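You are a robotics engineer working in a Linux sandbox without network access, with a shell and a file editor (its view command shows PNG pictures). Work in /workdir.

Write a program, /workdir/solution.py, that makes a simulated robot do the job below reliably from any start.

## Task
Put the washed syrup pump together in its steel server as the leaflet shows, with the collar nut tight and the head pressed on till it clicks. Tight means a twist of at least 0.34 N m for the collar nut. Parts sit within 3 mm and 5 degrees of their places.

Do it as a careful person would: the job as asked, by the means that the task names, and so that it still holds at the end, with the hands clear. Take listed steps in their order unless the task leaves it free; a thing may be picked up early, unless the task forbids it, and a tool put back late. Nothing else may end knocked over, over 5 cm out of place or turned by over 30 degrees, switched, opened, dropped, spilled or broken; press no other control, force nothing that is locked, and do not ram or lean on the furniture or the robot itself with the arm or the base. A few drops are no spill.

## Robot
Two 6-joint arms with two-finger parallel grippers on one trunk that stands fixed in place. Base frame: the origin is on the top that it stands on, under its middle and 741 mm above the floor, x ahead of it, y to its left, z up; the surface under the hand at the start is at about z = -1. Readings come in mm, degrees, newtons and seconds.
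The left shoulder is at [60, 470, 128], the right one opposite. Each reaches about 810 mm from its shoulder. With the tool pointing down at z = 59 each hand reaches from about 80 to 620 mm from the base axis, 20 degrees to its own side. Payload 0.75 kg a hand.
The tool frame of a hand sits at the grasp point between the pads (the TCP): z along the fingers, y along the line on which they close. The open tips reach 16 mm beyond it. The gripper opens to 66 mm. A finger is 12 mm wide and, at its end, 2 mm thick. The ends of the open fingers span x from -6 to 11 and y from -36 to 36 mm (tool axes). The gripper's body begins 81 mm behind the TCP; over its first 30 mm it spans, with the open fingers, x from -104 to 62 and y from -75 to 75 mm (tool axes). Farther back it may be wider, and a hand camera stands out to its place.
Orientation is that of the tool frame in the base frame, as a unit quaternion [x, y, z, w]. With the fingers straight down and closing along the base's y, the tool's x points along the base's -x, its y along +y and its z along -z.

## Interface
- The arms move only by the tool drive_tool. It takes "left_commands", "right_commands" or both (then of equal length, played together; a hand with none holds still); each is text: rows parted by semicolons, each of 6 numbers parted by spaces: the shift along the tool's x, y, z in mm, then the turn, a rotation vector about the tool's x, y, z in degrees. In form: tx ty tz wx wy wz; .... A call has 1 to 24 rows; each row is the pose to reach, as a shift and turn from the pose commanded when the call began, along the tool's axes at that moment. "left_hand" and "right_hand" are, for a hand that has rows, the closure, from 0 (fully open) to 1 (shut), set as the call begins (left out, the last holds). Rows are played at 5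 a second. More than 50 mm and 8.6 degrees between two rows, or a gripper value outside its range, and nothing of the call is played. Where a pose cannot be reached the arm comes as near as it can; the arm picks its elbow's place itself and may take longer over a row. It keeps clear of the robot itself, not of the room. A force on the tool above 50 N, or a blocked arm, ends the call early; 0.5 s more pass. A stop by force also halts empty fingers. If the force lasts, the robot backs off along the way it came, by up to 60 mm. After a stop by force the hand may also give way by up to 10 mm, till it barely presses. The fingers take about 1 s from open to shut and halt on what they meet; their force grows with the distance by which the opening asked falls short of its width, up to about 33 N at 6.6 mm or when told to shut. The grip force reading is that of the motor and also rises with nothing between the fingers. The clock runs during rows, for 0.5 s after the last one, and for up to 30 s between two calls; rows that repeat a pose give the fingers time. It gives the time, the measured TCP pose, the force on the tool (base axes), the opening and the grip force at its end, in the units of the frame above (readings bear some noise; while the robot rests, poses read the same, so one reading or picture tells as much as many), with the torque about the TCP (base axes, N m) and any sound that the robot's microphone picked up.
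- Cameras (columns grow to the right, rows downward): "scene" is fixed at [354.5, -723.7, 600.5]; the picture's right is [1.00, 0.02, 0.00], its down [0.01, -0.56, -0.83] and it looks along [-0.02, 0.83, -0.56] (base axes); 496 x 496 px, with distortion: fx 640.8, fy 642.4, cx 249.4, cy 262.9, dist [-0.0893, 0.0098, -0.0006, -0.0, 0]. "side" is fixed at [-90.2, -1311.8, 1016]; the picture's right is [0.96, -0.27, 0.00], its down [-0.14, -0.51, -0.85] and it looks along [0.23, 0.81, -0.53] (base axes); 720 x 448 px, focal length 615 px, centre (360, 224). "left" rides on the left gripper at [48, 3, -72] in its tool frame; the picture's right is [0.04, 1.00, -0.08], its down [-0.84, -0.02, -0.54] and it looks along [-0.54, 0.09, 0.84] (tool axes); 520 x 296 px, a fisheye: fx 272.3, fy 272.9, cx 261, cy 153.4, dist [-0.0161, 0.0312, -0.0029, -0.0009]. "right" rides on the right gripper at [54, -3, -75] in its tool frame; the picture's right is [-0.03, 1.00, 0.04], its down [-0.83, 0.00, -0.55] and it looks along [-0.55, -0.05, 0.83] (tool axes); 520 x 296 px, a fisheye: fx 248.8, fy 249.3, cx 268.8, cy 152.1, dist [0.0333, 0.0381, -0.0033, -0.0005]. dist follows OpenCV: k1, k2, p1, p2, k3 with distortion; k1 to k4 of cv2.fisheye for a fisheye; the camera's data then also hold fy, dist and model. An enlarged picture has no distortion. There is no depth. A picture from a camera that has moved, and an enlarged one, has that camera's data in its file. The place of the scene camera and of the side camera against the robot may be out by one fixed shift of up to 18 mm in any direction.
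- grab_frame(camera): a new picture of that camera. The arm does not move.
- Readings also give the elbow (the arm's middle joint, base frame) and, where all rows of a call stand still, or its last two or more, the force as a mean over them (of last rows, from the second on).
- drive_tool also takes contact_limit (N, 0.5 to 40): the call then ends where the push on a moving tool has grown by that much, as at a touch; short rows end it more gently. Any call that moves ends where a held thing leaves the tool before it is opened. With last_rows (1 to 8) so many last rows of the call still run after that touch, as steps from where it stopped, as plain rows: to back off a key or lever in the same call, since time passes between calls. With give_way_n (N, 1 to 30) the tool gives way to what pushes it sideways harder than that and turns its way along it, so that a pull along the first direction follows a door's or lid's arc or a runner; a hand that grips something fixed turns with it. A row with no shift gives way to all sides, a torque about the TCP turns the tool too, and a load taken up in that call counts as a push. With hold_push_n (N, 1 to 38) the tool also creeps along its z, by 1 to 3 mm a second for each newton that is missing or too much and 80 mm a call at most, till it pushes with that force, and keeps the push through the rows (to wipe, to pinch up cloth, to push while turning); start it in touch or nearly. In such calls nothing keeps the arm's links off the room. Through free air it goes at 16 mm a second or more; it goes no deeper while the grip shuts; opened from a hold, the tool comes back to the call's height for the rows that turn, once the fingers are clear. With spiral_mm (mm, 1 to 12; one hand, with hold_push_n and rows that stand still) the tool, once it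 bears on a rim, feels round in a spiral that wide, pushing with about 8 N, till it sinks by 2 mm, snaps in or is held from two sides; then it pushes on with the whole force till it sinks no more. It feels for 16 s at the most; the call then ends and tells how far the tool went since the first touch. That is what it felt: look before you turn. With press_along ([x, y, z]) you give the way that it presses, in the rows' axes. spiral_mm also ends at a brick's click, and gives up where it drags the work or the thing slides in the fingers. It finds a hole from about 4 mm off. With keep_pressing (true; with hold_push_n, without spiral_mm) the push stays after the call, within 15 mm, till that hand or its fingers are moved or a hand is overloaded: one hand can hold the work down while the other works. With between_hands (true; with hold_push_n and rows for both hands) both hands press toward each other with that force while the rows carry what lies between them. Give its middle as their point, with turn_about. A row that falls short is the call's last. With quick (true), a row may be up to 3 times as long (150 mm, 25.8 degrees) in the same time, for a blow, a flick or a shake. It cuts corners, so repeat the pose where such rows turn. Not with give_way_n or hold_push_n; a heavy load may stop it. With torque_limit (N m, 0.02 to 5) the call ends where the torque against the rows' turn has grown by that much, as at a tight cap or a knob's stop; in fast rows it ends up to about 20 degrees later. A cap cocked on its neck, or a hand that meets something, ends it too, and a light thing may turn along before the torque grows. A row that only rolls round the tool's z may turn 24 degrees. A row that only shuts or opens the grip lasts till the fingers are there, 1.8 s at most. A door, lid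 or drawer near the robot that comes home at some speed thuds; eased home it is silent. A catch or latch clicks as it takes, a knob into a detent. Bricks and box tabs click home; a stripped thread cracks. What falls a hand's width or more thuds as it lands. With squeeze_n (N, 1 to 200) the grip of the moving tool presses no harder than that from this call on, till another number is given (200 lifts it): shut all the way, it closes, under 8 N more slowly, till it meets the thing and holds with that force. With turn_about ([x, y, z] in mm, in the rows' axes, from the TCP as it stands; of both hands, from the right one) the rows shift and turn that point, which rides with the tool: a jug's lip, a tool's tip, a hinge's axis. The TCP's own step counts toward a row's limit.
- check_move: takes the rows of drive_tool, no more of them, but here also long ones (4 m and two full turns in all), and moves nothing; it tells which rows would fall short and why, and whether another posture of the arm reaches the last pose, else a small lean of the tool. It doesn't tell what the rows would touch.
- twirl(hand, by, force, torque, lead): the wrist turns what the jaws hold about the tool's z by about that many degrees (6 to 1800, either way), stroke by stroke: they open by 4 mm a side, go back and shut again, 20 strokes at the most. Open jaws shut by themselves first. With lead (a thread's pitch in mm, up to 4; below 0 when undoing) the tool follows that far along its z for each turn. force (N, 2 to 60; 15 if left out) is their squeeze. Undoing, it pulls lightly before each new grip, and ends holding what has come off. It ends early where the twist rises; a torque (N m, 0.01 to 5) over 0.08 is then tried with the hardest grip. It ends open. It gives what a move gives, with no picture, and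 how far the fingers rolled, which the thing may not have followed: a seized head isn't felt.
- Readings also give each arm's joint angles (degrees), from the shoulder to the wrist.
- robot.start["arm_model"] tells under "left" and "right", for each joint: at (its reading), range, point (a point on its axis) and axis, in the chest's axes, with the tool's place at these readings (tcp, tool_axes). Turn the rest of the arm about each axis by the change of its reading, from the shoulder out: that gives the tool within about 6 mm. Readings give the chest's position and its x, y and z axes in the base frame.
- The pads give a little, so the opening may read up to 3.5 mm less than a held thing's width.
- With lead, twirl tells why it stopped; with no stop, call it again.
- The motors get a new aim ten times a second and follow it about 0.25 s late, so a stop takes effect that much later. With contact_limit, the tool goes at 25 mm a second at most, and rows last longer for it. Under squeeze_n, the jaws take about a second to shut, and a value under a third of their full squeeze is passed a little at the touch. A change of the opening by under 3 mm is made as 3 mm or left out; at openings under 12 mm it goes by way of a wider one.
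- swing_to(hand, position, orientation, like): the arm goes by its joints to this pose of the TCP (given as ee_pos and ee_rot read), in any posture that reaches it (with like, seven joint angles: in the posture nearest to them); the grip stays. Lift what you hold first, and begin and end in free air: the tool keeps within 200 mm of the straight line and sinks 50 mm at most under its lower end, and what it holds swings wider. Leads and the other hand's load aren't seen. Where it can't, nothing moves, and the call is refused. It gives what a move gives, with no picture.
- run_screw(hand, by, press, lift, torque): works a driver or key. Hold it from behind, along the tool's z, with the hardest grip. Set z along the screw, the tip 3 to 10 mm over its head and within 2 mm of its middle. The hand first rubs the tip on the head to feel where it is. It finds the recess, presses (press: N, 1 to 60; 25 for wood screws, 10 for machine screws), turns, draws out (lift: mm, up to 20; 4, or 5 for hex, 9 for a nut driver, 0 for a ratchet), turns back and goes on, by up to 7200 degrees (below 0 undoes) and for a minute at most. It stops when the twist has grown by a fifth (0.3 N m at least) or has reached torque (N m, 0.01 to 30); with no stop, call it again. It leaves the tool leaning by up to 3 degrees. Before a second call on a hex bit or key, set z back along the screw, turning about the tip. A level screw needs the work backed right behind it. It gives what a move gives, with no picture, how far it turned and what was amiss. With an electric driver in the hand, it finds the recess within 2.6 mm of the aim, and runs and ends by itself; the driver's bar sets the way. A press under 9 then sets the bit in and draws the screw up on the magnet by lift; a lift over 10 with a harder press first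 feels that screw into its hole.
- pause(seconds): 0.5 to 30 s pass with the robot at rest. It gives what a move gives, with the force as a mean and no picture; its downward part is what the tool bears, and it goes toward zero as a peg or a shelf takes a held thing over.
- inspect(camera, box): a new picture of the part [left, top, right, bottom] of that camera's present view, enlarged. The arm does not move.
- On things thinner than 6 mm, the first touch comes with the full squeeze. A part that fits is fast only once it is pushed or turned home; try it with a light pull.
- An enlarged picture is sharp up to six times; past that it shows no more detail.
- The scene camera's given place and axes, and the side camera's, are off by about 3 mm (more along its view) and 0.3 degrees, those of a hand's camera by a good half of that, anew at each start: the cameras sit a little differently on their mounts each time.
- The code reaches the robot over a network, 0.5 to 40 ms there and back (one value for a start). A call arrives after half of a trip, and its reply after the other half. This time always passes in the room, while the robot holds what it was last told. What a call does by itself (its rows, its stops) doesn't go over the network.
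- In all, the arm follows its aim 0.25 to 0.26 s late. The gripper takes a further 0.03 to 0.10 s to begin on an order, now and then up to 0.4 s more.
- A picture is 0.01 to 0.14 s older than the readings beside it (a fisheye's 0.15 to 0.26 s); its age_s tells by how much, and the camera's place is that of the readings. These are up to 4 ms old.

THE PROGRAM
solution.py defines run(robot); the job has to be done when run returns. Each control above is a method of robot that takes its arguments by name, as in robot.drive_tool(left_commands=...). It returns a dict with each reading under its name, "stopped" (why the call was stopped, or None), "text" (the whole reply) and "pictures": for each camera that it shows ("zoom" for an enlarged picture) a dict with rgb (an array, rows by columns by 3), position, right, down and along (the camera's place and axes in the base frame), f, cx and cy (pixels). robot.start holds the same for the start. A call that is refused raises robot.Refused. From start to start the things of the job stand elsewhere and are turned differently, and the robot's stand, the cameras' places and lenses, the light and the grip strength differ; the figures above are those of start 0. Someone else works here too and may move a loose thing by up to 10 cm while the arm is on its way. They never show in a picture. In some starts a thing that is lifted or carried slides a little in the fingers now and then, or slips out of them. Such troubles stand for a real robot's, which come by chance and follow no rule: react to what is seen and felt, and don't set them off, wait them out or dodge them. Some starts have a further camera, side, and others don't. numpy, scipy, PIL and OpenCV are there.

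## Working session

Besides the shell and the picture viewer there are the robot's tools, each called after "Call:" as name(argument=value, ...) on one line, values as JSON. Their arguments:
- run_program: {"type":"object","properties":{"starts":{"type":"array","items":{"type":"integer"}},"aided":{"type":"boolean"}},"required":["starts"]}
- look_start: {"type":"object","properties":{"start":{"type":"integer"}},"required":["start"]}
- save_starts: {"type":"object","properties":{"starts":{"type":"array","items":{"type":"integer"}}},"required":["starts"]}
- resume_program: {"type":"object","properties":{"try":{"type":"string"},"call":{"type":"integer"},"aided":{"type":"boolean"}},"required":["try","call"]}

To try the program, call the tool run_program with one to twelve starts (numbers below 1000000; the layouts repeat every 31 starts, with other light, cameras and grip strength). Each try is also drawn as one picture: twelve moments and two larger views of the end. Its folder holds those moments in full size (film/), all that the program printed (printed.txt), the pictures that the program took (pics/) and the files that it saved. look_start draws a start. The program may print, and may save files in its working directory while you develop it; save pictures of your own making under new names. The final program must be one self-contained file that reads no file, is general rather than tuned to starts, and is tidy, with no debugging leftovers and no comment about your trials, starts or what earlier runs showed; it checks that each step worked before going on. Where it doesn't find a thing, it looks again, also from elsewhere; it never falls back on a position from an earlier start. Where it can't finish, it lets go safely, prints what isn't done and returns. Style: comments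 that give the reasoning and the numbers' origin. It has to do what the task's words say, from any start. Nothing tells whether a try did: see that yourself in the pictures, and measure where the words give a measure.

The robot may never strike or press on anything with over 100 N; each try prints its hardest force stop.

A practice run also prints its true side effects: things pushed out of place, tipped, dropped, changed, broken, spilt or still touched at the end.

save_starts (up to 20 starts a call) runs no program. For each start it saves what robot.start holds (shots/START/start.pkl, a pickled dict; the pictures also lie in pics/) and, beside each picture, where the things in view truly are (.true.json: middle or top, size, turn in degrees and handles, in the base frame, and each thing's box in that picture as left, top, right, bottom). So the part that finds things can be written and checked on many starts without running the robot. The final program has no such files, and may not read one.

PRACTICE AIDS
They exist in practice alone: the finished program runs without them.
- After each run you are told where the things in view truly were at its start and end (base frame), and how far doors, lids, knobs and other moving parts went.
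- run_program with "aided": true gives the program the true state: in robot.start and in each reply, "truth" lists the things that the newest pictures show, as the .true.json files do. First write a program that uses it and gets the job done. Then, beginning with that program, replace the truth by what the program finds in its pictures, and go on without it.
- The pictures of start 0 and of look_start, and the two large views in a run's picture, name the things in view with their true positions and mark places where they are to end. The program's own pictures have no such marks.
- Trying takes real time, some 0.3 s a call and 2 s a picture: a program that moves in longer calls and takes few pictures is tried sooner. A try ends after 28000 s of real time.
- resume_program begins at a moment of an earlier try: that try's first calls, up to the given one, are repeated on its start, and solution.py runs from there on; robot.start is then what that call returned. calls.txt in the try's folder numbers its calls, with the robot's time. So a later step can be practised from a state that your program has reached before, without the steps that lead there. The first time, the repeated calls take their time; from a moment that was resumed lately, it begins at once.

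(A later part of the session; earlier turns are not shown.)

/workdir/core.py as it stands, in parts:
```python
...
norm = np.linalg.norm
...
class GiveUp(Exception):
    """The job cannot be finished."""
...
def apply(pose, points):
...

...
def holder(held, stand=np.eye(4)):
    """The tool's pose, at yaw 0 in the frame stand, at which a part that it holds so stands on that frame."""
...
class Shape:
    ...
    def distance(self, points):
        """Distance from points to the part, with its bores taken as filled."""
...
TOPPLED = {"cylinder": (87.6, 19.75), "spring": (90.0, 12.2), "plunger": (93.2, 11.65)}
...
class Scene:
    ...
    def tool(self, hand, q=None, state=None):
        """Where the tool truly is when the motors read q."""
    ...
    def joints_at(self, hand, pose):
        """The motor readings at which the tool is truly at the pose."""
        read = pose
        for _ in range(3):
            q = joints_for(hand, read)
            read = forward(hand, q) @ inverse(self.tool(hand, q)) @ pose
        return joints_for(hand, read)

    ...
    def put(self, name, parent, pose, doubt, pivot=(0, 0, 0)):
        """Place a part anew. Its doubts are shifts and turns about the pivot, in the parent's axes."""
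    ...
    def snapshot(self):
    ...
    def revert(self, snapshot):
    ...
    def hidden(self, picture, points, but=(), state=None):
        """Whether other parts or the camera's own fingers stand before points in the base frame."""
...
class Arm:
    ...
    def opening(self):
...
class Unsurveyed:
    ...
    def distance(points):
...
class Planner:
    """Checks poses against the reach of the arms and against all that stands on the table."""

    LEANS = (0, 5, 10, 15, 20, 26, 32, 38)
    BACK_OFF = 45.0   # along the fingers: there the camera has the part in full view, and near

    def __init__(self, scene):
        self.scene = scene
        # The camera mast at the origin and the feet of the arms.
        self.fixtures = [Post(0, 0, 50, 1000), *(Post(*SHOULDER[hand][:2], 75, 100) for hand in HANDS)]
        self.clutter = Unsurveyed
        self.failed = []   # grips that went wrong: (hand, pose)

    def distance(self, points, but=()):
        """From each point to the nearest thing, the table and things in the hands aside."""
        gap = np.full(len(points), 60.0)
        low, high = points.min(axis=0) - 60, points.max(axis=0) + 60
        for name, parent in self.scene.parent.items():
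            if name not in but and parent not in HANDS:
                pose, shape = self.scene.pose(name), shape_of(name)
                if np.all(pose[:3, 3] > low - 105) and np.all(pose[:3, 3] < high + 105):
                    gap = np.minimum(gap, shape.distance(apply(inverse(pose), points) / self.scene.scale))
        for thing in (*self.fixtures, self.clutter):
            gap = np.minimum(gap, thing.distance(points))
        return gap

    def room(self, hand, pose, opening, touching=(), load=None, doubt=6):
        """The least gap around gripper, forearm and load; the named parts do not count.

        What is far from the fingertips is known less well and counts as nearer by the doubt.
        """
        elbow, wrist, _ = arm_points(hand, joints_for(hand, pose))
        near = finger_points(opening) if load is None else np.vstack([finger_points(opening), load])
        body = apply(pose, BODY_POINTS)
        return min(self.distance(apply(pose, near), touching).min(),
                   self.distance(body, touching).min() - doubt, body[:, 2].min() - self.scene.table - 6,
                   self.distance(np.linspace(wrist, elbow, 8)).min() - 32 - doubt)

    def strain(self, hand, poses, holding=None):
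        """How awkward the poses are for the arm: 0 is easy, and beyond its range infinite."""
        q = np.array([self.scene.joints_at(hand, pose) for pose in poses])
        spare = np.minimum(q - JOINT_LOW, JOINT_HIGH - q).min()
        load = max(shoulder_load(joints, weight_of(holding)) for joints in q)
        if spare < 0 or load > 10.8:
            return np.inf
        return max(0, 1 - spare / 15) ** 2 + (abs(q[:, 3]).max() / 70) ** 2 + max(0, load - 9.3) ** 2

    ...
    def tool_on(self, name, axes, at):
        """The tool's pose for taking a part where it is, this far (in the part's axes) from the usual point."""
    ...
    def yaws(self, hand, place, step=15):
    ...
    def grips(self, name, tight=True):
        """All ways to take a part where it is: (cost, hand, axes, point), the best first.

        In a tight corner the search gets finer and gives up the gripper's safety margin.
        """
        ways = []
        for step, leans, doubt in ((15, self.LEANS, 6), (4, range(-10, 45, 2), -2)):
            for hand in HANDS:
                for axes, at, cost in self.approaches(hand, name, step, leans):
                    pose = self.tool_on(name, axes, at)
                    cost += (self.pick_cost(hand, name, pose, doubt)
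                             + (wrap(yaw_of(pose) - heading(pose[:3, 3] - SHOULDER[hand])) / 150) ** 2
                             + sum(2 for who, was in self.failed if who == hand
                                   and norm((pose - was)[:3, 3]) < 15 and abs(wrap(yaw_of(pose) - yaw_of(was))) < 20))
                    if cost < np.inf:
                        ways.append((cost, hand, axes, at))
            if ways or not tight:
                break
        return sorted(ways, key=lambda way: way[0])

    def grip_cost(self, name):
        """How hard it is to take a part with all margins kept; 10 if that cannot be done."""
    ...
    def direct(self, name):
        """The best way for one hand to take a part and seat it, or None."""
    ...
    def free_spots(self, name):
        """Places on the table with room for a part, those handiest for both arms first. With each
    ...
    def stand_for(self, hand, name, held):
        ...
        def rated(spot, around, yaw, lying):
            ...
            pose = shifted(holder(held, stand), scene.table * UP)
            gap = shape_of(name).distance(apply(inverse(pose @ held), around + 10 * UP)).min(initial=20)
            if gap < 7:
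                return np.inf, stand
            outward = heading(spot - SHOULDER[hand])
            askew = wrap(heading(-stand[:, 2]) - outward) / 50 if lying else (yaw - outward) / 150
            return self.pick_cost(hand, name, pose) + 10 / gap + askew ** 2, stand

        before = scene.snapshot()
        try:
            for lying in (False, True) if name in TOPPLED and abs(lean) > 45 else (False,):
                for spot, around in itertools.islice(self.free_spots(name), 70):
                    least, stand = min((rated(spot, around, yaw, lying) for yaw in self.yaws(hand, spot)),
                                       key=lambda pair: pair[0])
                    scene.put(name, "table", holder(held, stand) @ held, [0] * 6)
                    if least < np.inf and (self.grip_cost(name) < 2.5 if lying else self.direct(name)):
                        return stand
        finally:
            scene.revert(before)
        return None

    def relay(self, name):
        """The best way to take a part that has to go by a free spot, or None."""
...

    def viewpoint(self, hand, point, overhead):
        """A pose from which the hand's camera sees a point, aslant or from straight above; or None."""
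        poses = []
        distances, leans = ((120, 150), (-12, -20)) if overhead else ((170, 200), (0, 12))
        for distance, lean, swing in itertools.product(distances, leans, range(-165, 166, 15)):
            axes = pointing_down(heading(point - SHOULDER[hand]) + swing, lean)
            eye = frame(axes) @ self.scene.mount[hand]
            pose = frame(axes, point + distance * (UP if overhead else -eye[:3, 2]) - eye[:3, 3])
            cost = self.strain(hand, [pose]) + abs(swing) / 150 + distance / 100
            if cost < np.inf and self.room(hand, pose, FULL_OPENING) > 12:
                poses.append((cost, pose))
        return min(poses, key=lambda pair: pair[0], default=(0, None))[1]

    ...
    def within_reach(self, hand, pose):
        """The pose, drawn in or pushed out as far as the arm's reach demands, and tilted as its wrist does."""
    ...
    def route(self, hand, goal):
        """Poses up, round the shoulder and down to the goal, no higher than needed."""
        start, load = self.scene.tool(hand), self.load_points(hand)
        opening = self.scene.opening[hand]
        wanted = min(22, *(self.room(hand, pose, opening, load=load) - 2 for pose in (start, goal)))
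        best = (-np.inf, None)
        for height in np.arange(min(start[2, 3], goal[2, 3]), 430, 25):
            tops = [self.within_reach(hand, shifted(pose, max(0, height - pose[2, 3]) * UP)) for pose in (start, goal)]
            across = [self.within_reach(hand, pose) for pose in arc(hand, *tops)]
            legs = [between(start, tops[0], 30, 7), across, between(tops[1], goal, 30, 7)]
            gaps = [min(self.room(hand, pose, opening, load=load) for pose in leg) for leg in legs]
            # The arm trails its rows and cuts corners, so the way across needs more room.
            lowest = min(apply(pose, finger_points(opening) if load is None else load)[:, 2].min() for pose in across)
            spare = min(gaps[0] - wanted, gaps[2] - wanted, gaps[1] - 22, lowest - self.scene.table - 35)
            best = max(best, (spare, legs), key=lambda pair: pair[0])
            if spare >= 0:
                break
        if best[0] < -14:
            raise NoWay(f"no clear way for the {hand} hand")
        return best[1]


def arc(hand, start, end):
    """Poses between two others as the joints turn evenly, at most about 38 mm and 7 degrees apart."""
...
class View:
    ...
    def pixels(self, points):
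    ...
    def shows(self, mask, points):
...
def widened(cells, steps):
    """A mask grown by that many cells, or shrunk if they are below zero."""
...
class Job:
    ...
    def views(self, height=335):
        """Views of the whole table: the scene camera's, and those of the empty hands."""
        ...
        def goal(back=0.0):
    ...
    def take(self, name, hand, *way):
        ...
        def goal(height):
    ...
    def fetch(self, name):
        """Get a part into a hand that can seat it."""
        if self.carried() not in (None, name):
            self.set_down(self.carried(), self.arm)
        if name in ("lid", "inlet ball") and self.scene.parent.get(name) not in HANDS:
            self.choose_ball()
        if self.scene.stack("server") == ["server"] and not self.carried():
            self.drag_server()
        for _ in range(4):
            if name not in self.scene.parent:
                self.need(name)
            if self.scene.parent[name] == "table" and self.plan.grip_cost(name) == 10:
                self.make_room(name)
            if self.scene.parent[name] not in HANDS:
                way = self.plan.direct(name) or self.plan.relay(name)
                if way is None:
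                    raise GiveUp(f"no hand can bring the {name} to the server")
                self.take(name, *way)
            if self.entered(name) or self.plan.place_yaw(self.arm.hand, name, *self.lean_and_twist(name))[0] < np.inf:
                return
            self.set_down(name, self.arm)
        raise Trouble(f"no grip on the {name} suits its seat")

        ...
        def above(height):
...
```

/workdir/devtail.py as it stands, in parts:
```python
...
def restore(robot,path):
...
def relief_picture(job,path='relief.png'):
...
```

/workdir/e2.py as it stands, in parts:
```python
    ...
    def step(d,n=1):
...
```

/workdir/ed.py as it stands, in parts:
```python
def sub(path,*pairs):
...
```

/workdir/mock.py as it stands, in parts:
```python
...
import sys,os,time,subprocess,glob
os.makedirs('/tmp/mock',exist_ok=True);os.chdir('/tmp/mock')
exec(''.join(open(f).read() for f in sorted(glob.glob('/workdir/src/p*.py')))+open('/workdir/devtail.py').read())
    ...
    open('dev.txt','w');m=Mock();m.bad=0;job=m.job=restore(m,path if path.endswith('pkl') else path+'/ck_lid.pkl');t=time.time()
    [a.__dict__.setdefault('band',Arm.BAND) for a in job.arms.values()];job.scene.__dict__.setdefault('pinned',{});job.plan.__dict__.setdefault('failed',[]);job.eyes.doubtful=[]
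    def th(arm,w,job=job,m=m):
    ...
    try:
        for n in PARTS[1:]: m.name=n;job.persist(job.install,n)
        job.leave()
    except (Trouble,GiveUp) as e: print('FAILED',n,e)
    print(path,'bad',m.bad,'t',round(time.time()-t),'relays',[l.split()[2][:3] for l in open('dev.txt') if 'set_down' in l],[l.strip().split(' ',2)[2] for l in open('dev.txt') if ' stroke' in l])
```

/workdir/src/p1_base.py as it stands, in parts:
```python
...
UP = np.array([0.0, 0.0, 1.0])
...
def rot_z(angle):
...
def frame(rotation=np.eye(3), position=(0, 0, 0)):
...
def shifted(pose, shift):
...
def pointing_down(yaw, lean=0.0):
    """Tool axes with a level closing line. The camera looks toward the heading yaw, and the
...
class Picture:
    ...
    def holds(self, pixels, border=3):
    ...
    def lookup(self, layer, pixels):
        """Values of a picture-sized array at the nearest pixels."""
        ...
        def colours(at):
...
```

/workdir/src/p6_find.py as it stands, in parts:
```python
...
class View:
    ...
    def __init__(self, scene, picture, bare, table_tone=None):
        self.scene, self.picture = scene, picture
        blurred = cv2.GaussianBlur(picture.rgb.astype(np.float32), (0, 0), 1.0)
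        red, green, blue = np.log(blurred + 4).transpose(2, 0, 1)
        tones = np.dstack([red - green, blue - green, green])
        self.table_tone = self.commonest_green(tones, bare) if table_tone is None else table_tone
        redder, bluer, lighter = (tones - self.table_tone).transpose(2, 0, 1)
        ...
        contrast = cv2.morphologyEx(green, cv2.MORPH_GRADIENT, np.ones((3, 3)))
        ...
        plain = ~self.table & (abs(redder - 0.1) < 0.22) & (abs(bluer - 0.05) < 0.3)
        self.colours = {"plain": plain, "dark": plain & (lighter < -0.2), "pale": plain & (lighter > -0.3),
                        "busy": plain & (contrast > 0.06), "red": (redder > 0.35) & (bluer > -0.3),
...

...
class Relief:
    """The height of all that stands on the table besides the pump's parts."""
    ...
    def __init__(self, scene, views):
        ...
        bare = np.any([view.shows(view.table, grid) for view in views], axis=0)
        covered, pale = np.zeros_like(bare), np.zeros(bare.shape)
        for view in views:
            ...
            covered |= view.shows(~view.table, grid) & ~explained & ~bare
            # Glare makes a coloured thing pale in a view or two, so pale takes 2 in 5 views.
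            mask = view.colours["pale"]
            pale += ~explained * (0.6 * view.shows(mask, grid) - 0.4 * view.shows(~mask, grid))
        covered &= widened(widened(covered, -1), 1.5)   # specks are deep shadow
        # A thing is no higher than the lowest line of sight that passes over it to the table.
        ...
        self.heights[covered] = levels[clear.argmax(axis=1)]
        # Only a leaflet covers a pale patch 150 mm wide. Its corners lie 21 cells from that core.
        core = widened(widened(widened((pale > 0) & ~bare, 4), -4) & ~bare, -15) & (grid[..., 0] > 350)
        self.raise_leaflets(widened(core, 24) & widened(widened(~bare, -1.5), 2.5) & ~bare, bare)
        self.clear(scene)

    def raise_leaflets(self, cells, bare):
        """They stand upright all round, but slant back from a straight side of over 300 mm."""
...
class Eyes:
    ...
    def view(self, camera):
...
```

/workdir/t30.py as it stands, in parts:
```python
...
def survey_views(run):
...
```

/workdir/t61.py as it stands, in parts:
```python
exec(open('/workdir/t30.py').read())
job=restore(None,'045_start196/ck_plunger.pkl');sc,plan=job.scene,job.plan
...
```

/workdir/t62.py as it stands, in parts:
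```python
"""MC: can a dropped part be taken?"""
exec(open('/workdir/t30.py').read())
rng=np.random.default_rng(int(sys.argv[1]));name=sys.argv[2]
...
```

```bash
cd /workdir && cat > /tmp/p.py <<'EOF'
import sys; sys.path.insert(0,'/workdir')
from ed import *
sub('src/p5_plan.py',
'''    def distance(self, points, but=()):
        """From each point to the nearest thing, the table and things in the hands aside."""
''','''    def distance(self, points, but=(), brush=0):
        """From each point to the nearest thing, the table and things in the hands aside.

        The relief is only a hull round the things; it counts as thinner by brush.
        """
''',
'''        for thing in (*self.fixtures, self.clutter):
            gap = np.minimum(gap, thing.distance(points))
        return gap
''','''        for post in self.fixtures:
            gap = np.minimum(gap, post.distance(points))
        return np.minimum(gap, self.clutter.distance(points) + brush)
''',
'''        What is far from the fingertips is known less well and counts as nearer by the doubt.
''','''        What is far from the fingertips is known less well and counts as nearer by the doubt.
        With a doubt below zero, the fingers may brush the relief.
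''',
'''        return min(self.distance(apply(pose, near), touching).min(),
                   self.distance(body, touching).min() - doubt, body''','''        return min(self.distance(apply(pose, near), touching, max(0, -doubt)).min(),
                   self.distance(body, touching).min() - max(doubt, -2), body''',
'''gives up the gripper's safety margin.''','''gives up the safety margins step by step.''',
'''((15, self.LEANS, 6), (4, range(-10, 45, 2), -2)):''','''((15, self.LEANS, 6), (4, range(-10, 45, 2), -2), (8, self.LEANS, -10)):''')
EOF
python3 /tmp/p.py; python3 t61.py | head -7; python3 build.py full.py; awk 'length>120' core.py; (python3 mock.py 045_start189 045_start193)
```

```text
[ 393.19 -125.14   -3.61] -3.605499037648002
95 2
 lower 69 [(np.float64(1.7), ('left', -85, 31, 0)), (np.float64(1.7), ('left', -85, 30, 0)), (np.float64(1.7), ('left', -85, 31, 0))] ('left', -85, 31, 0)
100 4
 lower 72 [(np.float64(1.7), ('left', -80, 31, 0)), (np.float64(1.8), ('left', -80, 31, 0)), (np.float64(1.8), ('left', -80, 30, 0))] ('left', -80, 31, 0)
105 78
 lower 68 [(np.float64(1.8), ('left', -75, 31, 0)), (np.float64(1.9), ('left', -75, 30, 0)), (np.float64(1.9), ('left', -76, 32, 0))] ('left', -75, 31, 0)
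DONE calls 520 cpu 73 z 88.0 off [0. 0.] tilt 0.0 yaw 0.0
045_start189 bad 0 t 72 relays ['lid'] ['right [  0. 140. -40.]']
#35 None TROUBLE no clear way for the right hand
#40 None TROUBLE no clear way for the right hand
#45 None TROUBLE no clear way for the right hand
#50 None TROUBLE no clear way for the right hand
#55 None TROUBLE no clear way for the right hand
#60 None TROUBLE no clear way for the right hand
#65 None TROUBLE no clear way for the right hand
FAILED lid no clear way for the right hand
045_start193 bad 0 t 167 relays ['lid'] []
```

```bash
cd /workdir && cut -c1-150 /tmp/mock/dev.txt | grep -v "^  " | head -24; python3 mont.py 2 700 runs/045_start193/relief.png $(ls runs/045_start193/pics/*scene.png | head -2 | tail -1)
```

```text
#0 server_shift None cpu10
#0 drag_server  cpu10
#0 direct lid None 
#0 direct lid None 
#0 direct lid None 
#0 direct lid None 
#0 direct lid ('right', 66, 26, 0) 
#0 stand_for left lid (array([152.,  88.,   0.]), -76, 0) cpu10
#0 relay lid ('left', -28, 15, 0) cpu11
#17 take lid left open 42.79591227931374 lean/twist [15.2 31.5] mid [3.47 0.   9.03] 
#17 direct lid None 
#17 direct lid None 
#17 direct lid None 
#17 direct lid ('right', 66, 26, 0) 
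#17 stand_for left lid (array([152.,  88.,   0.]), -76, 0) cpu10
#27 press firm False miss [-0.14 -0.12 -0.08  0.03  0.04 -0.02] F [0, 0, 0] 
#32 set_down lid  cpu10
#32 direct lid ('right', 66, 26, 0) 
#35 take raised NoWay('no clear way for the right hand')
#35 fetch raised NoWay('no clear way for the right hand')
TROUBLE None no clear way for the right hand
#39 server_shift None cpu9
#39 drag_server  cpu9
#39 direct lid ('right', 66, 26, 0) 
```

View /workdir/m.png

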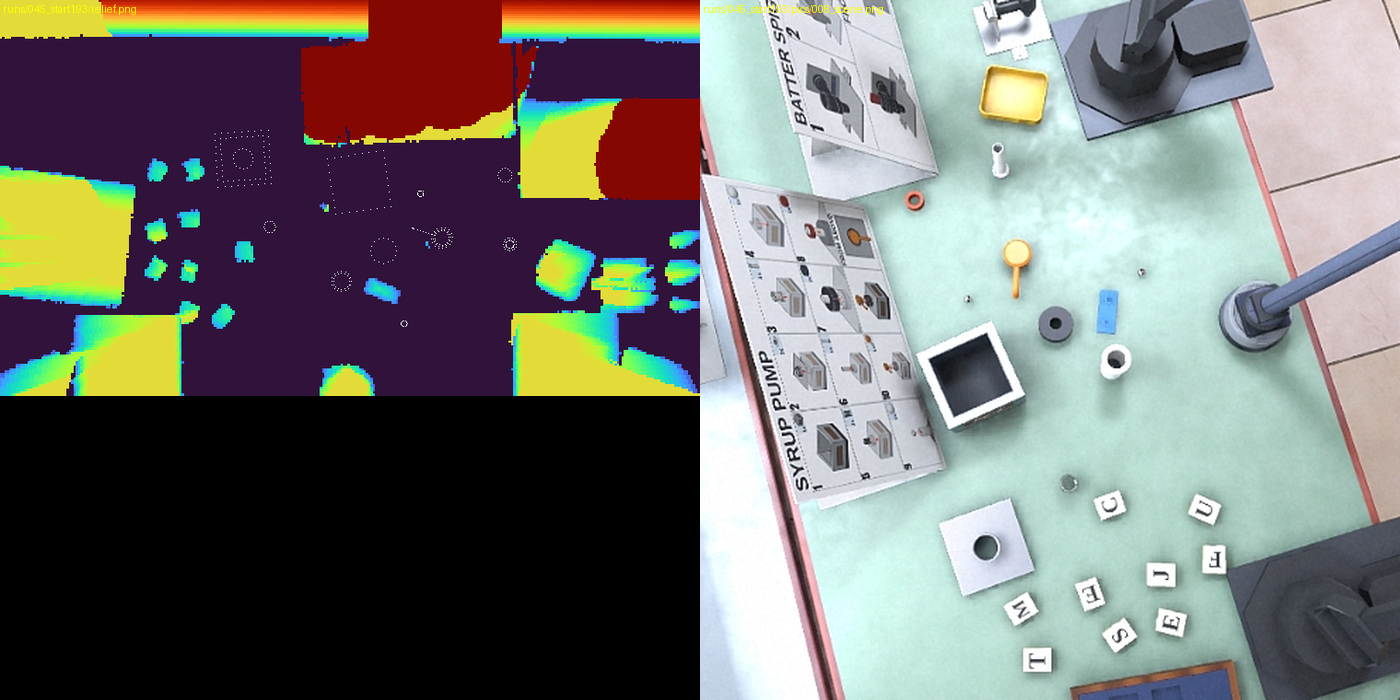

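```bash
cd /workdir && cat > t63.py <<'EOF'
exec(open('/workdir/t30.py').read())
job=restore(None,'045_start193/ck_lid.pkl');sc,plan=job.scene,job.plan
sc.put('lid','table',frame(rot_z(-76+31.5),(152,88,0)),[0]*6);sc.opening['right']=61.4
pose=plan.tool_on('lid',pointing_down(66,26),0*UP);above=shifted(pose,-75*pose[:3,2]);goal=plan.within_reach('right',shifted(above,max(0,135-above[2,3])*UP))
start=sc.tool('right');print(start[:3,3],goal[:3,3],[plan.room('right',p,61.4) for p in (start,pose,above,goal)])
for p in arc('right',start,shifted(goal,150*UP)): print(p[:3,3].round(),round(plan.room('right',p,61.4)),end=';')
EOF
python3 t63.py; python3 mont.py 6 300 runs/04[345]*/relief.png
```

```text
[ 200.02 -198.63  332.88] [138.3   57.25 135.01] [np.float64(22.0), np.float64(2.061059306609055), np.float64(-1.0091163353395203), np.float64(-1.0074815681348852)]
[ 203. -176.  329.] 22;[ 204. -153.  324.] 22;[ 204. -129.  320.] 22;[ 202. -105.  316.] 22;[198. -82. 311.] 22;[192. -58. 307.] 22;[185. -34. 303.] 22;[176. -10. 298.] 22;[165.  13. 294.] 22;[153.  35. 289.] 9;[138.  57. 285.] -1;
```

View /workdir/m.png

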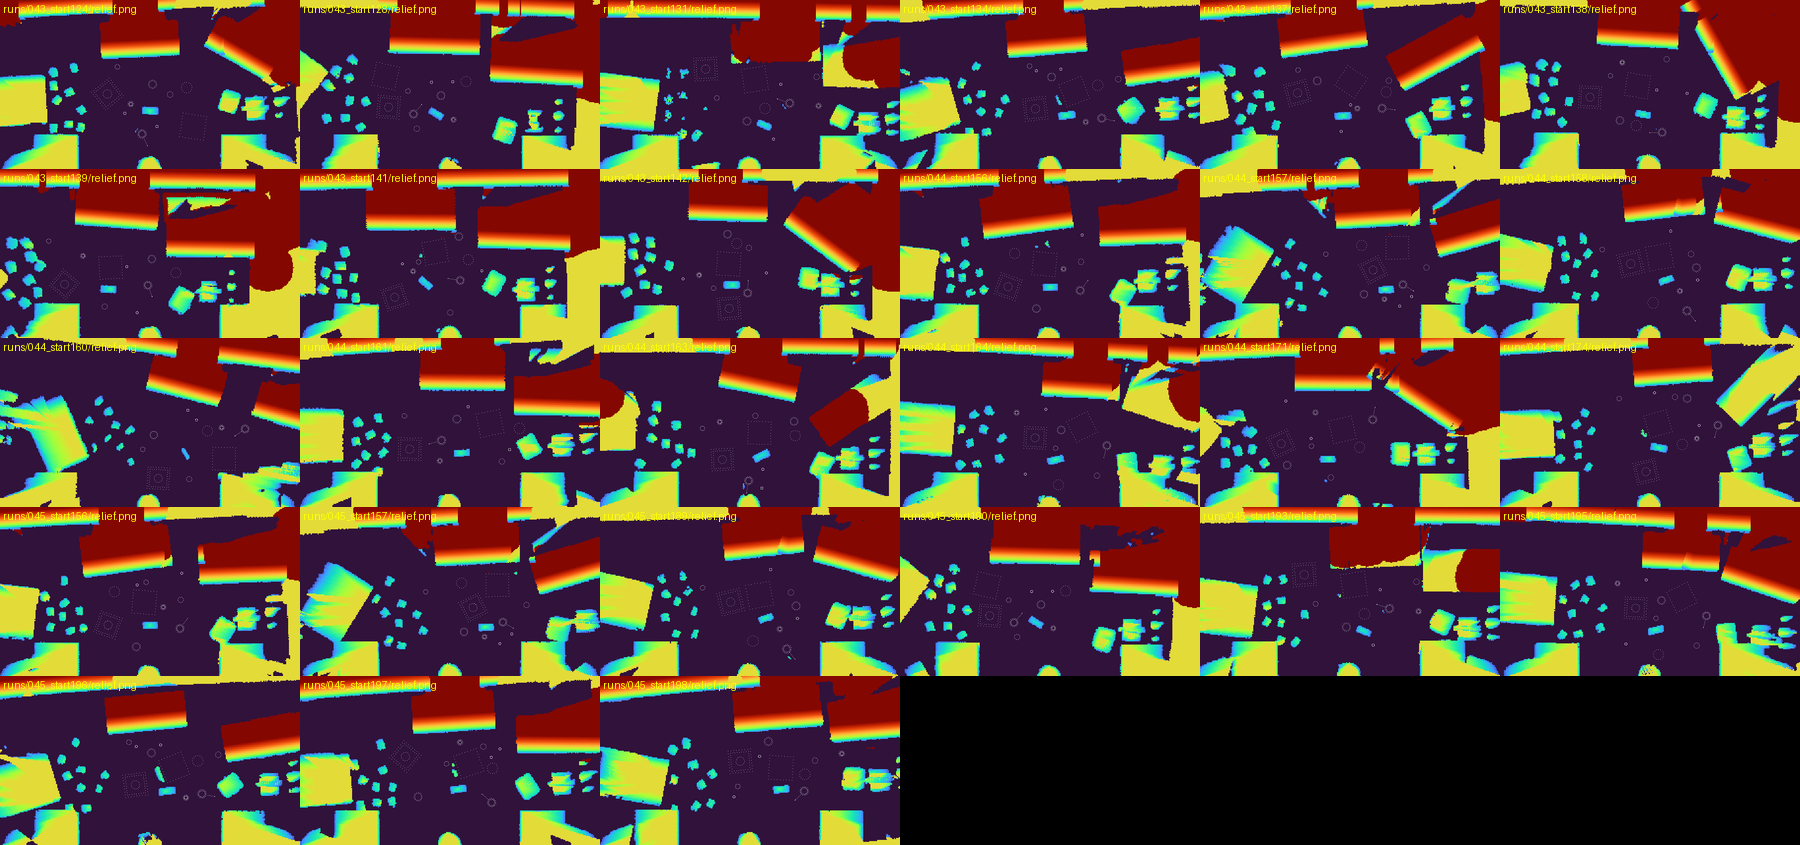

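```bash
cd /workdir && cat > t64.py <<'EOF'
exec(open('/workdir/t30.py').read())
rows=[]
for run in sys.argv[1:]:
    job,V=survey_views(run);sc=job.scene;grid=job.plan.clutter.grid
    bare=np.any([v.shows(v.table,grid) for v in V],axis=0);T=[]
    for v in V:
        b=np.log(cv2.GaussianBlur(v.picture.rgb.astype(np.float32),(0,0),1)+4);t=np.dstack([b[...,0]-b[...,1],b[...,2]-b[...,1],b[...,1]])-v.table_tone
        px=v.pixels(grid);t=v.picture.lookup(t,px).astype(float);t[~v.picture.holds(px)|widened(sc.hidden(v.picture,grid.reshape(-1,3)).reshape(bare.shape),2.5)]=np.nan;T.append(t)
    import warnings;warnings.simplefilter('ignore')
    m=np.nanmedian(T,axis=0);ims=[]
    for k,(lo,hi) in enumerate(((-.3,.5),(-.3,.7),(-1.5,.5))):
        im=cv2.applyColorMap(np.uint8(np.clip((np.nan_to_num(m[...,k])-lo)/(hi-lo),0,1)*255),cv2.COLORMAP_TURBO);im[bare]=0;im[np.isnan(m[...,k])]=255;ims.append(im[::-1,::-1])
    rows.append(np.hstack(ims))
if len(rows)%2: rows.append(rows[-1]*0)
cv2.imwrite('/workdir/m.png',np.vstack([np.hstack([rows[i],rows[i][:,:10]*0+128,rows[i+1]]) for i in range(0,len(rows),2)]))
EOF
python3 t64.py 043_start131 044_start163 044_start164 044_start174 045_start193 045_start157 044_start160 043_start124 045_start197 043_start134
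```

```text
(no output)
```

View /workdir/m.png

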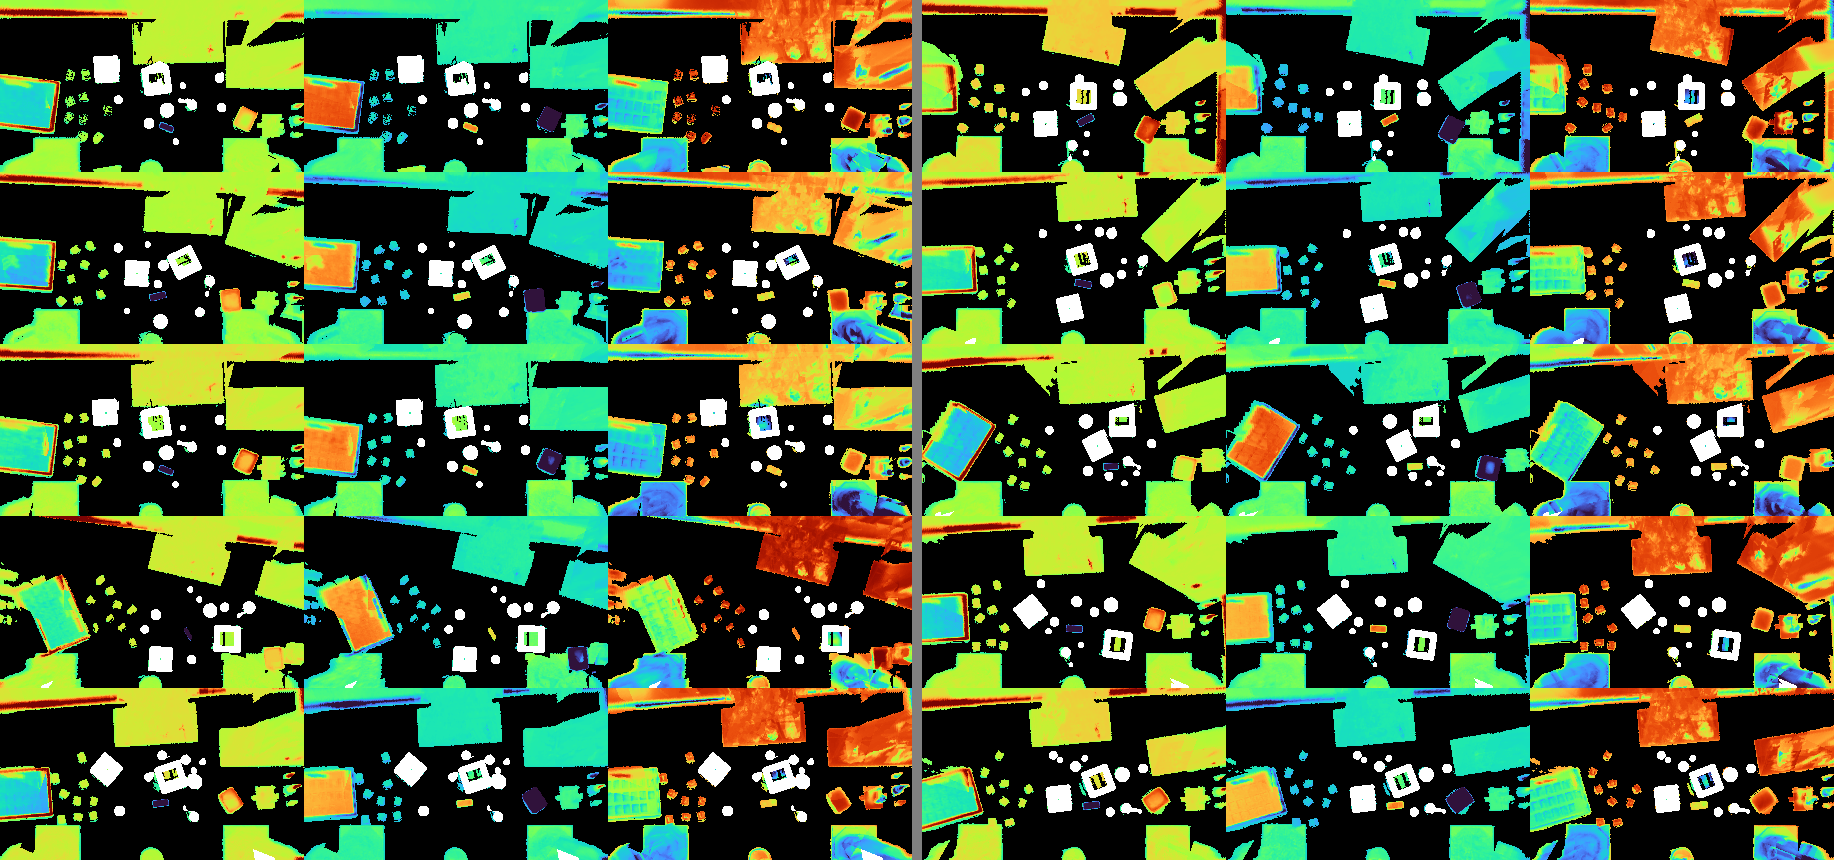

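```bash
cd /workdir && cat > /tmp/p.py <<'EOF'
import sys; sys.path.insert(0,'/workdir')
from ed import *
sub('src/p6_find.py','"pale": plain & (lighter > -0.3)','"grey": plain & (bluer < 0.25)',
'covered, pale = np','covered, grey = np',
'''            # Glare makes a coloured thing pale in a view or two, so pale takes 2 in 5 views.
            mask = view.colours["pale"]
            pale += ~explained * (0.6 * view.shows(mask, grid) - 0.4 * view.shows(~mask, grid))
''','''            # Glare makes a coloured thing grey in a view or two, so the views vote.
            mask = view.colours["grey"]
            grey += ~explained * (1.0 * view.shows(mask, grid) - view.shows(~mask, grid))
''',
'''        # Only a leaflet covers a pale patch 150 mm wide. Its corners lie 21 cells from that core.
        core = widened(widened(widened((pale > 0) & ~bare, 4), -4) & ~bare, -15) & (grid[..., 0] > 350)
        self.raise_leaflets(widened(core, 24)''','''        # Only a leaflet covers a grey or white patch 130 mm wide. Its corners lie 19 cells from that core.
        core = widened(widened(widened((grey > 0) & ~bare, 4), -4) & ~bare, -13) & (grid[..., 0] > 350)
        self.raise_leaflets(widened(core, 22)''')
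EOF
python3 /tmp/p.py; cat > t65.py <<'EOF'
exec(open('/workdir/t30.py').read())
os.makedirs('/tmp/rel',exist_ok=True)
for d in sys.argv[1:]:
    run=os.path.basename(d);job,V=survey_views(run);job.plan.clutter=Relief(job.scene,V);relief_picture(job,f'/tmp/rel/{run[-3:]}.png')
EOF
rm -rf /tmp/rel; (python3 t65.py runs/043* runs/041* & python3 t65.py runs/044* runs/045_start1[89]*; wait); python3 mont.py 6 300 /tmp/rel/*.png
```

```text
(no output)
```

View /workdir/m.png

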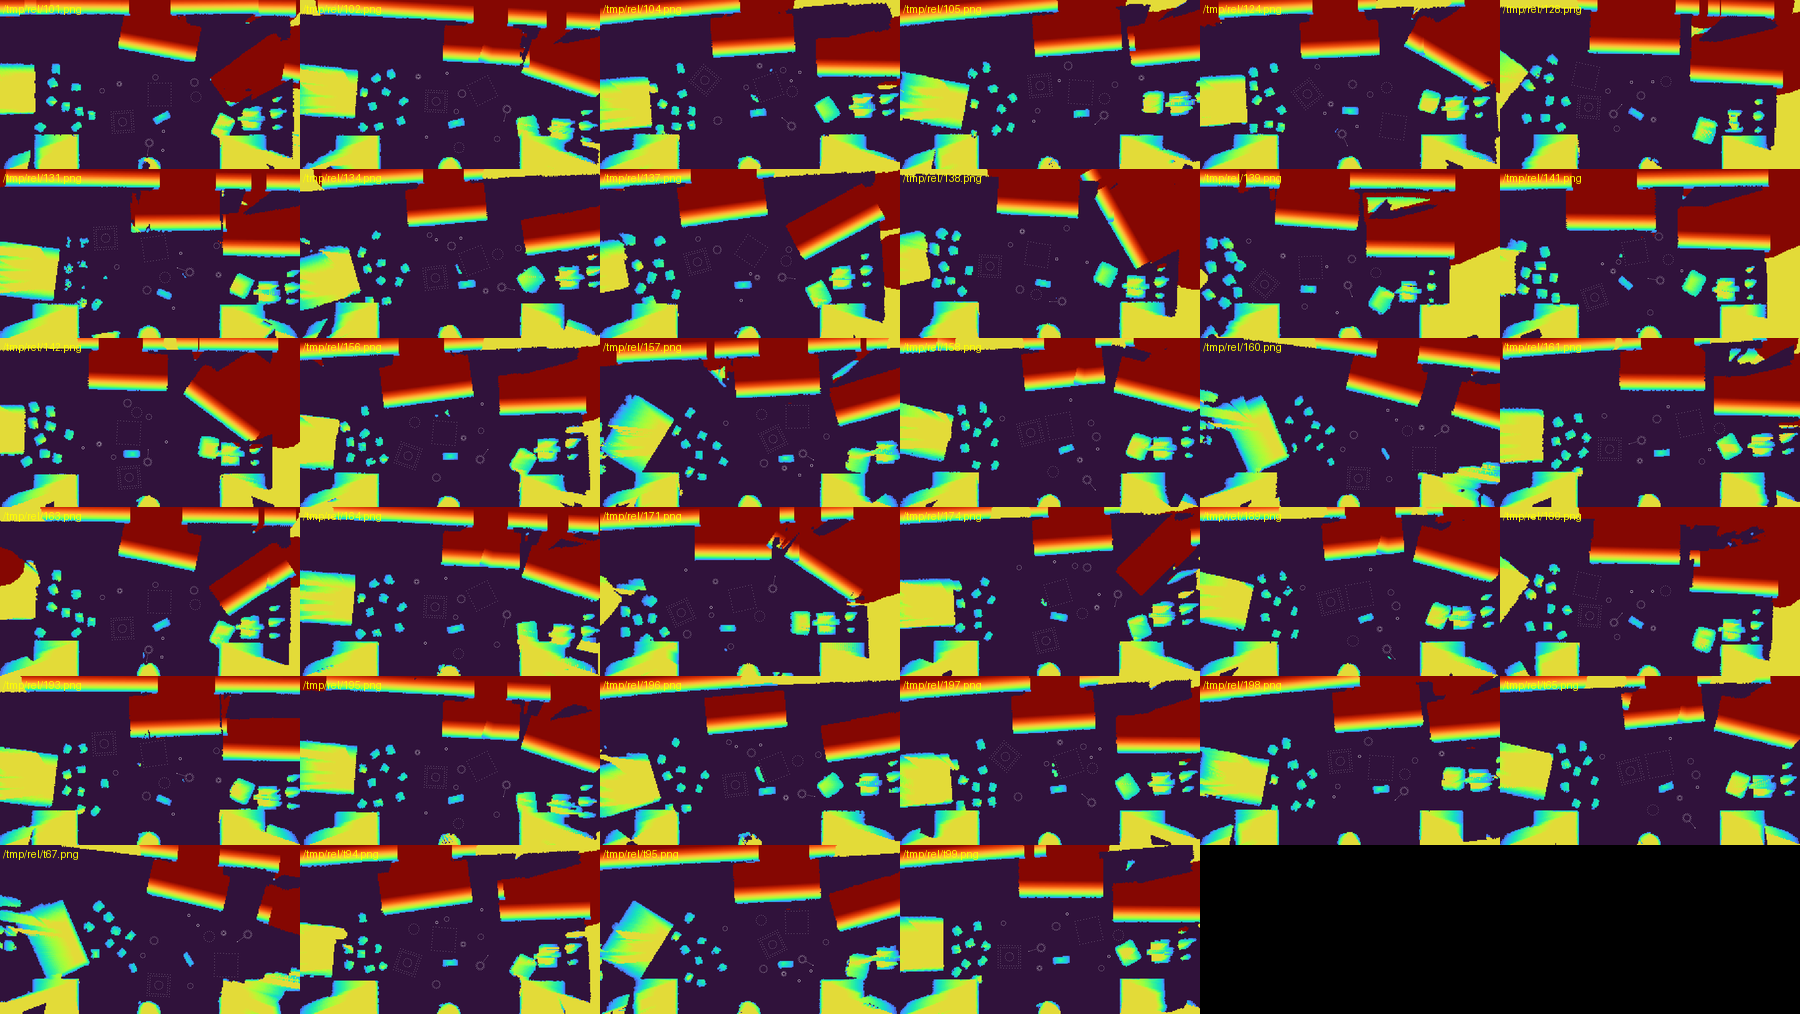

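```bash
cd /workdir && cat > /tmp/p.py <<'EOF'
import sys; sys.path.insert(0,'/workdir')
from ed import *
sub('src/p6_find.py','''        for _ in range(3):
            sides = []''','''        for _ in range(4):   # two leaflets, and the table's far edge on either side
            sides = []''')
sub('src/p5_plan.py',
'''        self.clutter = Unsurveyed
''','''        self.clutter, self.most_load = Unsurveyed, self.LOADS[0]
''',
'''    BACK_OFF = 45.0 ''','''    LOADS = (10.8, 11.3, 11.8)   # N m: what the shoulder surely lifts, and what it may if nothing else goes
    BACK_OFF = 45.0 ''',
'load > 10.8:','load > self.most_load:',
'''        before = scene.snapshot()
        try:
            for lying in (False, True) if name in TOPPLED and abs(lean) > 45 else (False,):
                for spot, around in itertools.islice(self.free_spots(name), 70):
                    least, stand = min((rated(spot, around, yaw, lying) for yaw in self.yaws(hand, spot)),
                                       key=lambda pair: pair[0])
                    scene.put(name, "table", holder(held, stand) @ held, [0] * 6)
                    if least < np.inf and (self.grip_cost(name) < 2.5 if lying else self.direct(name)):
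                        return stand
        finally:
            scene.revert(before)
        return None
''','''        before, awkward = scene.snapshot(), []
        try:
            for lying in (False, True) if name in TOPPLED and abs(lean) > 45 else (False,):
                for spot, around in itertools.islice(self.free_spots(name), 70):
                    least, stand = min((rated(spot, around, yaw, lying) for yaw in self.yaws(hand, spot)),
                                       key=lambda pair: pair[0])
                    scene.put(name, "table", holder(held, stand) @ held, [0] * 6)
                    if least < np.inf and len(awkward) < 10 and (lying or self.direct(name)):
                        if (cost := self.grip_cost(name)) < 2.5:
                            return stand
                        if not lying:
                            awkward.append((least + cost, stand))
                if awkward:
                    return min(awkward, key=lambda pair: pair[0])[1]
        finally:
            scene.revert(before)
        return None
''',
'''    def viewpoint(self''','''    def way_for(self, name):
        """The hand, tool axes and point with which to take a part."""
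        for load in self.LOADS:
            self.most_load = load
            if way := self.direct(name) or self.relay(name):
                return way
        raise GiveUp(f"no hand can bring the {name} to the server")

    def viewpoint(self''',
'''        best = (-np.inf, None)
        for height in''','''        high_rooms = [self.room(hand, shifted(pose, 250 * UP), opening, load=load) - 2 for pose in (start, goal)]

        def spare_across(pose):
            """The arm trails its rows and cuts corners, so this leg needs more room, unless it ends by a tall thing."""
            needs = [room + 0.3 * norm((pose - end)[:2, 3]) for room, end in zip(high_rooms, (start, goal))]
            return self.room(hand, pose, opening, load=load) - min(22, *needs)

        best = (-np.inf, None)
        for height in''',
'''            gaps = [min(self.room(hand, pose, opening, load=load) for pose in leg) for leg in legs]
            # The arm trails its rows and cuts corners, so the way across needs more room.
''','''            upright = min(self.room(hand, pose, opening, load=load) for pose in legs[0] + legs[2])
''',
'''min(gaps[0] - wanted, gaps[2] - wanted, gaps[1] - 22, lowest''','''min(upright - wanted, *map(spare_across, across), lowest''')
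sub('src/p7_job.py','''                way = self.plan.direct(name) or self.plan.relay(name)
                if way is None:
                    raise GiveUp(f"no hand can bring the {name} to the server")
                self.take(name, *way)
''','''                self.take(name, *self.plan.way_for(name))
''')
EOF
python3 /tmp/p.py; python3 build.py full.py; awk 'length>120' core.py; sed -i "s/job.eyes.doubtful=\[\]/job.eyes.doubtful=[];job.plan.most_load=10.8/" mock.py; sed -i "s#^os.makedirs('/tmp/mock',exist_ok=True);os.chdir('/tmp/mock')#D=os.environ.get('MD','/tmp/mock');os.makedirs(D,exist_ok=True);os.chdir(D)#" mock.py; (python3 mock.py 045_start193 043_start124 043_start137 > /tmp/a.txt 2>&1 & MD=/tmp/mock2 python3 mock.py 045_start189 043_start131 044_start174 > /tmp/b.txt 2>&1; wait); cat /tmp/a.txt /tmp/b.txt
```

```text
DONE calls 551 cpu 93 z 88.0 off [0. 0.] tilt 0.0 yaw 0.0
045_start193 bad 0 t 93 relays ['lid'] ['right [ 20.  93. -12.]']
DONE calls 528 cpu 191 z 88.0 off [0. 0.] tilt 0.0 yaw -0.0
043_start124 bad 0 t 99 relays ['lid', 'spr'] ['right [  0. 148. -32.]']
DONE calls 582 cpu 413 z 88.0 off [0. 0.] tilt 0.0 yaw -0.0
043_start137 bad 0 t 223 relays [] ['right [38. 99.  9.]']
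DONE calls 520 cpu 80 z 88.0 off [0. 0.] tilt 0.0 yaw 0.0
045_start189 bad 0 t 80 relays ['lid'] ['right [  0. 140. -40.]']
DONE calls 589 cpu 163 z 88.0 off [0. 0.] tilt 0.0 yaw 0.0
043_start131 bad 0 t 84 relays ['lid'] ['right [ 26.  63. -12.]']
DONE calls 506 cpu 260 z 88.0 off [0. 0.] tilt 0.0 yaw 0.0
044_start174 bad 0 t 98 relays [] ['right [  0. 139. -41.]']
```

```bash
cd /workdir && sed -i "s/for n in PARTS\[1:\]: m.name/for n in PARTS[1:int(os.environ.get('LAST',99))]: m.name/; s/if ' stroke' in l\])/if ' stroke' in l],[' '.join(l.split()[3:4]+l.split('twist')[1].replace('[','').split()[:1]) for l in open('dev.txt') if 'take lid' in l],job.plan.most_load)/" mock.py && R=$(python3 -c "
import glob
r={int(p.split('/')[-2].split('start')[1])%31:p.split('/')[-2] for p in sorted(glob.glob('/workdir/runs/04[0-5]*/ck_lid.pkl'))}
print(*[r[k] for k in sorted(r)])") && A=$(echo $R | cut -d' ' -f1-10) && B=$(echo $R | cut -d' ' -f11-) && (LAST=2 python3 mock.py $A > /tmp/a.txt 2>&1 & LAST=2 MD=/tmp/mock2 python3 mock.py $B > /tmp/b.txt 2>&1; wait); cat /tmp/a.txt /tmp/b.txt
```

```text
Still running in the background as job /tmp/bash_jobs.1000/3b916f44f67c (pid 12600).
```

```bash
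cat /tmp/a.txt /tmp/b.txt
```

```text
043_start124 bad 0 t 39 relays ['lid'] [] ['left 9.8', 'right 9.8'] 10.8
045_start156 bad 0 t 51 relays [] [] ['left 9.6'] 10.8
045_start157 bad 0 t 17 relays [] [] ['right 10.'] 10.8
045_start189 bad 0 t 46 relays ['lid'] [] ['left 9.9', 'right 33.2'] 10.8
045_start190 bad 0 t 15 relays [] [] ['left 9.3'] 10.8
044_start160 bad 0 t 17 relays [] [] ['right 9.9'] 10.8
044_start161 bad 0 t 32 relays ['lid'] [] ['left 9.7', 'right 9.9'] 10.8
045_start193 bad 0 t 54 relays ['lid'] [] ['left 15.2', 'right 26.8'] 10.8
044_start163 bad 0 t 79 relays [] [] ['left 14.9'] 10.8
045_start195 bad 0 t 22 relays [] [] ['right 33.2'] 10.8
045_start196 bad 0 t 19 relays [] [] ['right 33.1'] 10.8
045_start197 bad 0 t 35 relays ['lid'] [] ['left 9.8', 'right 15.2'] 10.8
045_start198 bad 0 t 45 relays ['lid'] [] ['left 20.4', 'right 9.9'] 10.8
043_start137 bad 0 t 232 relays [] [] ['left 26.2'] 10.8
043_start138 bad 0 t 23 relays [] [] ['left 20.1'] 10.8
043_start139 bad 0 t 18 relays [] [] ['left 9.1'] 10.8
044_start171 bad 0 t 18 relays [] [] ['left 14.6'] 10.8
043_start141 bad 0 t 16 relays [] [] ['left 19.9'] 10.8
043_start142 bad 0 t 93 relays [] [] ['left 9.8'] 10.8
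044_start174 bad 0 t 95 relays [] [] ['right 15.2'] 10.8
```

```bash
cd /workdir && rm -rf src_v8 && cp -r src src_v8; rm -rf runs/03[0-3]_*/log.pkl runs/03[0-7]_*/pics; df -h . | tail -1
```

```text
/dev/vda        252G   15G   67G  19% /
```

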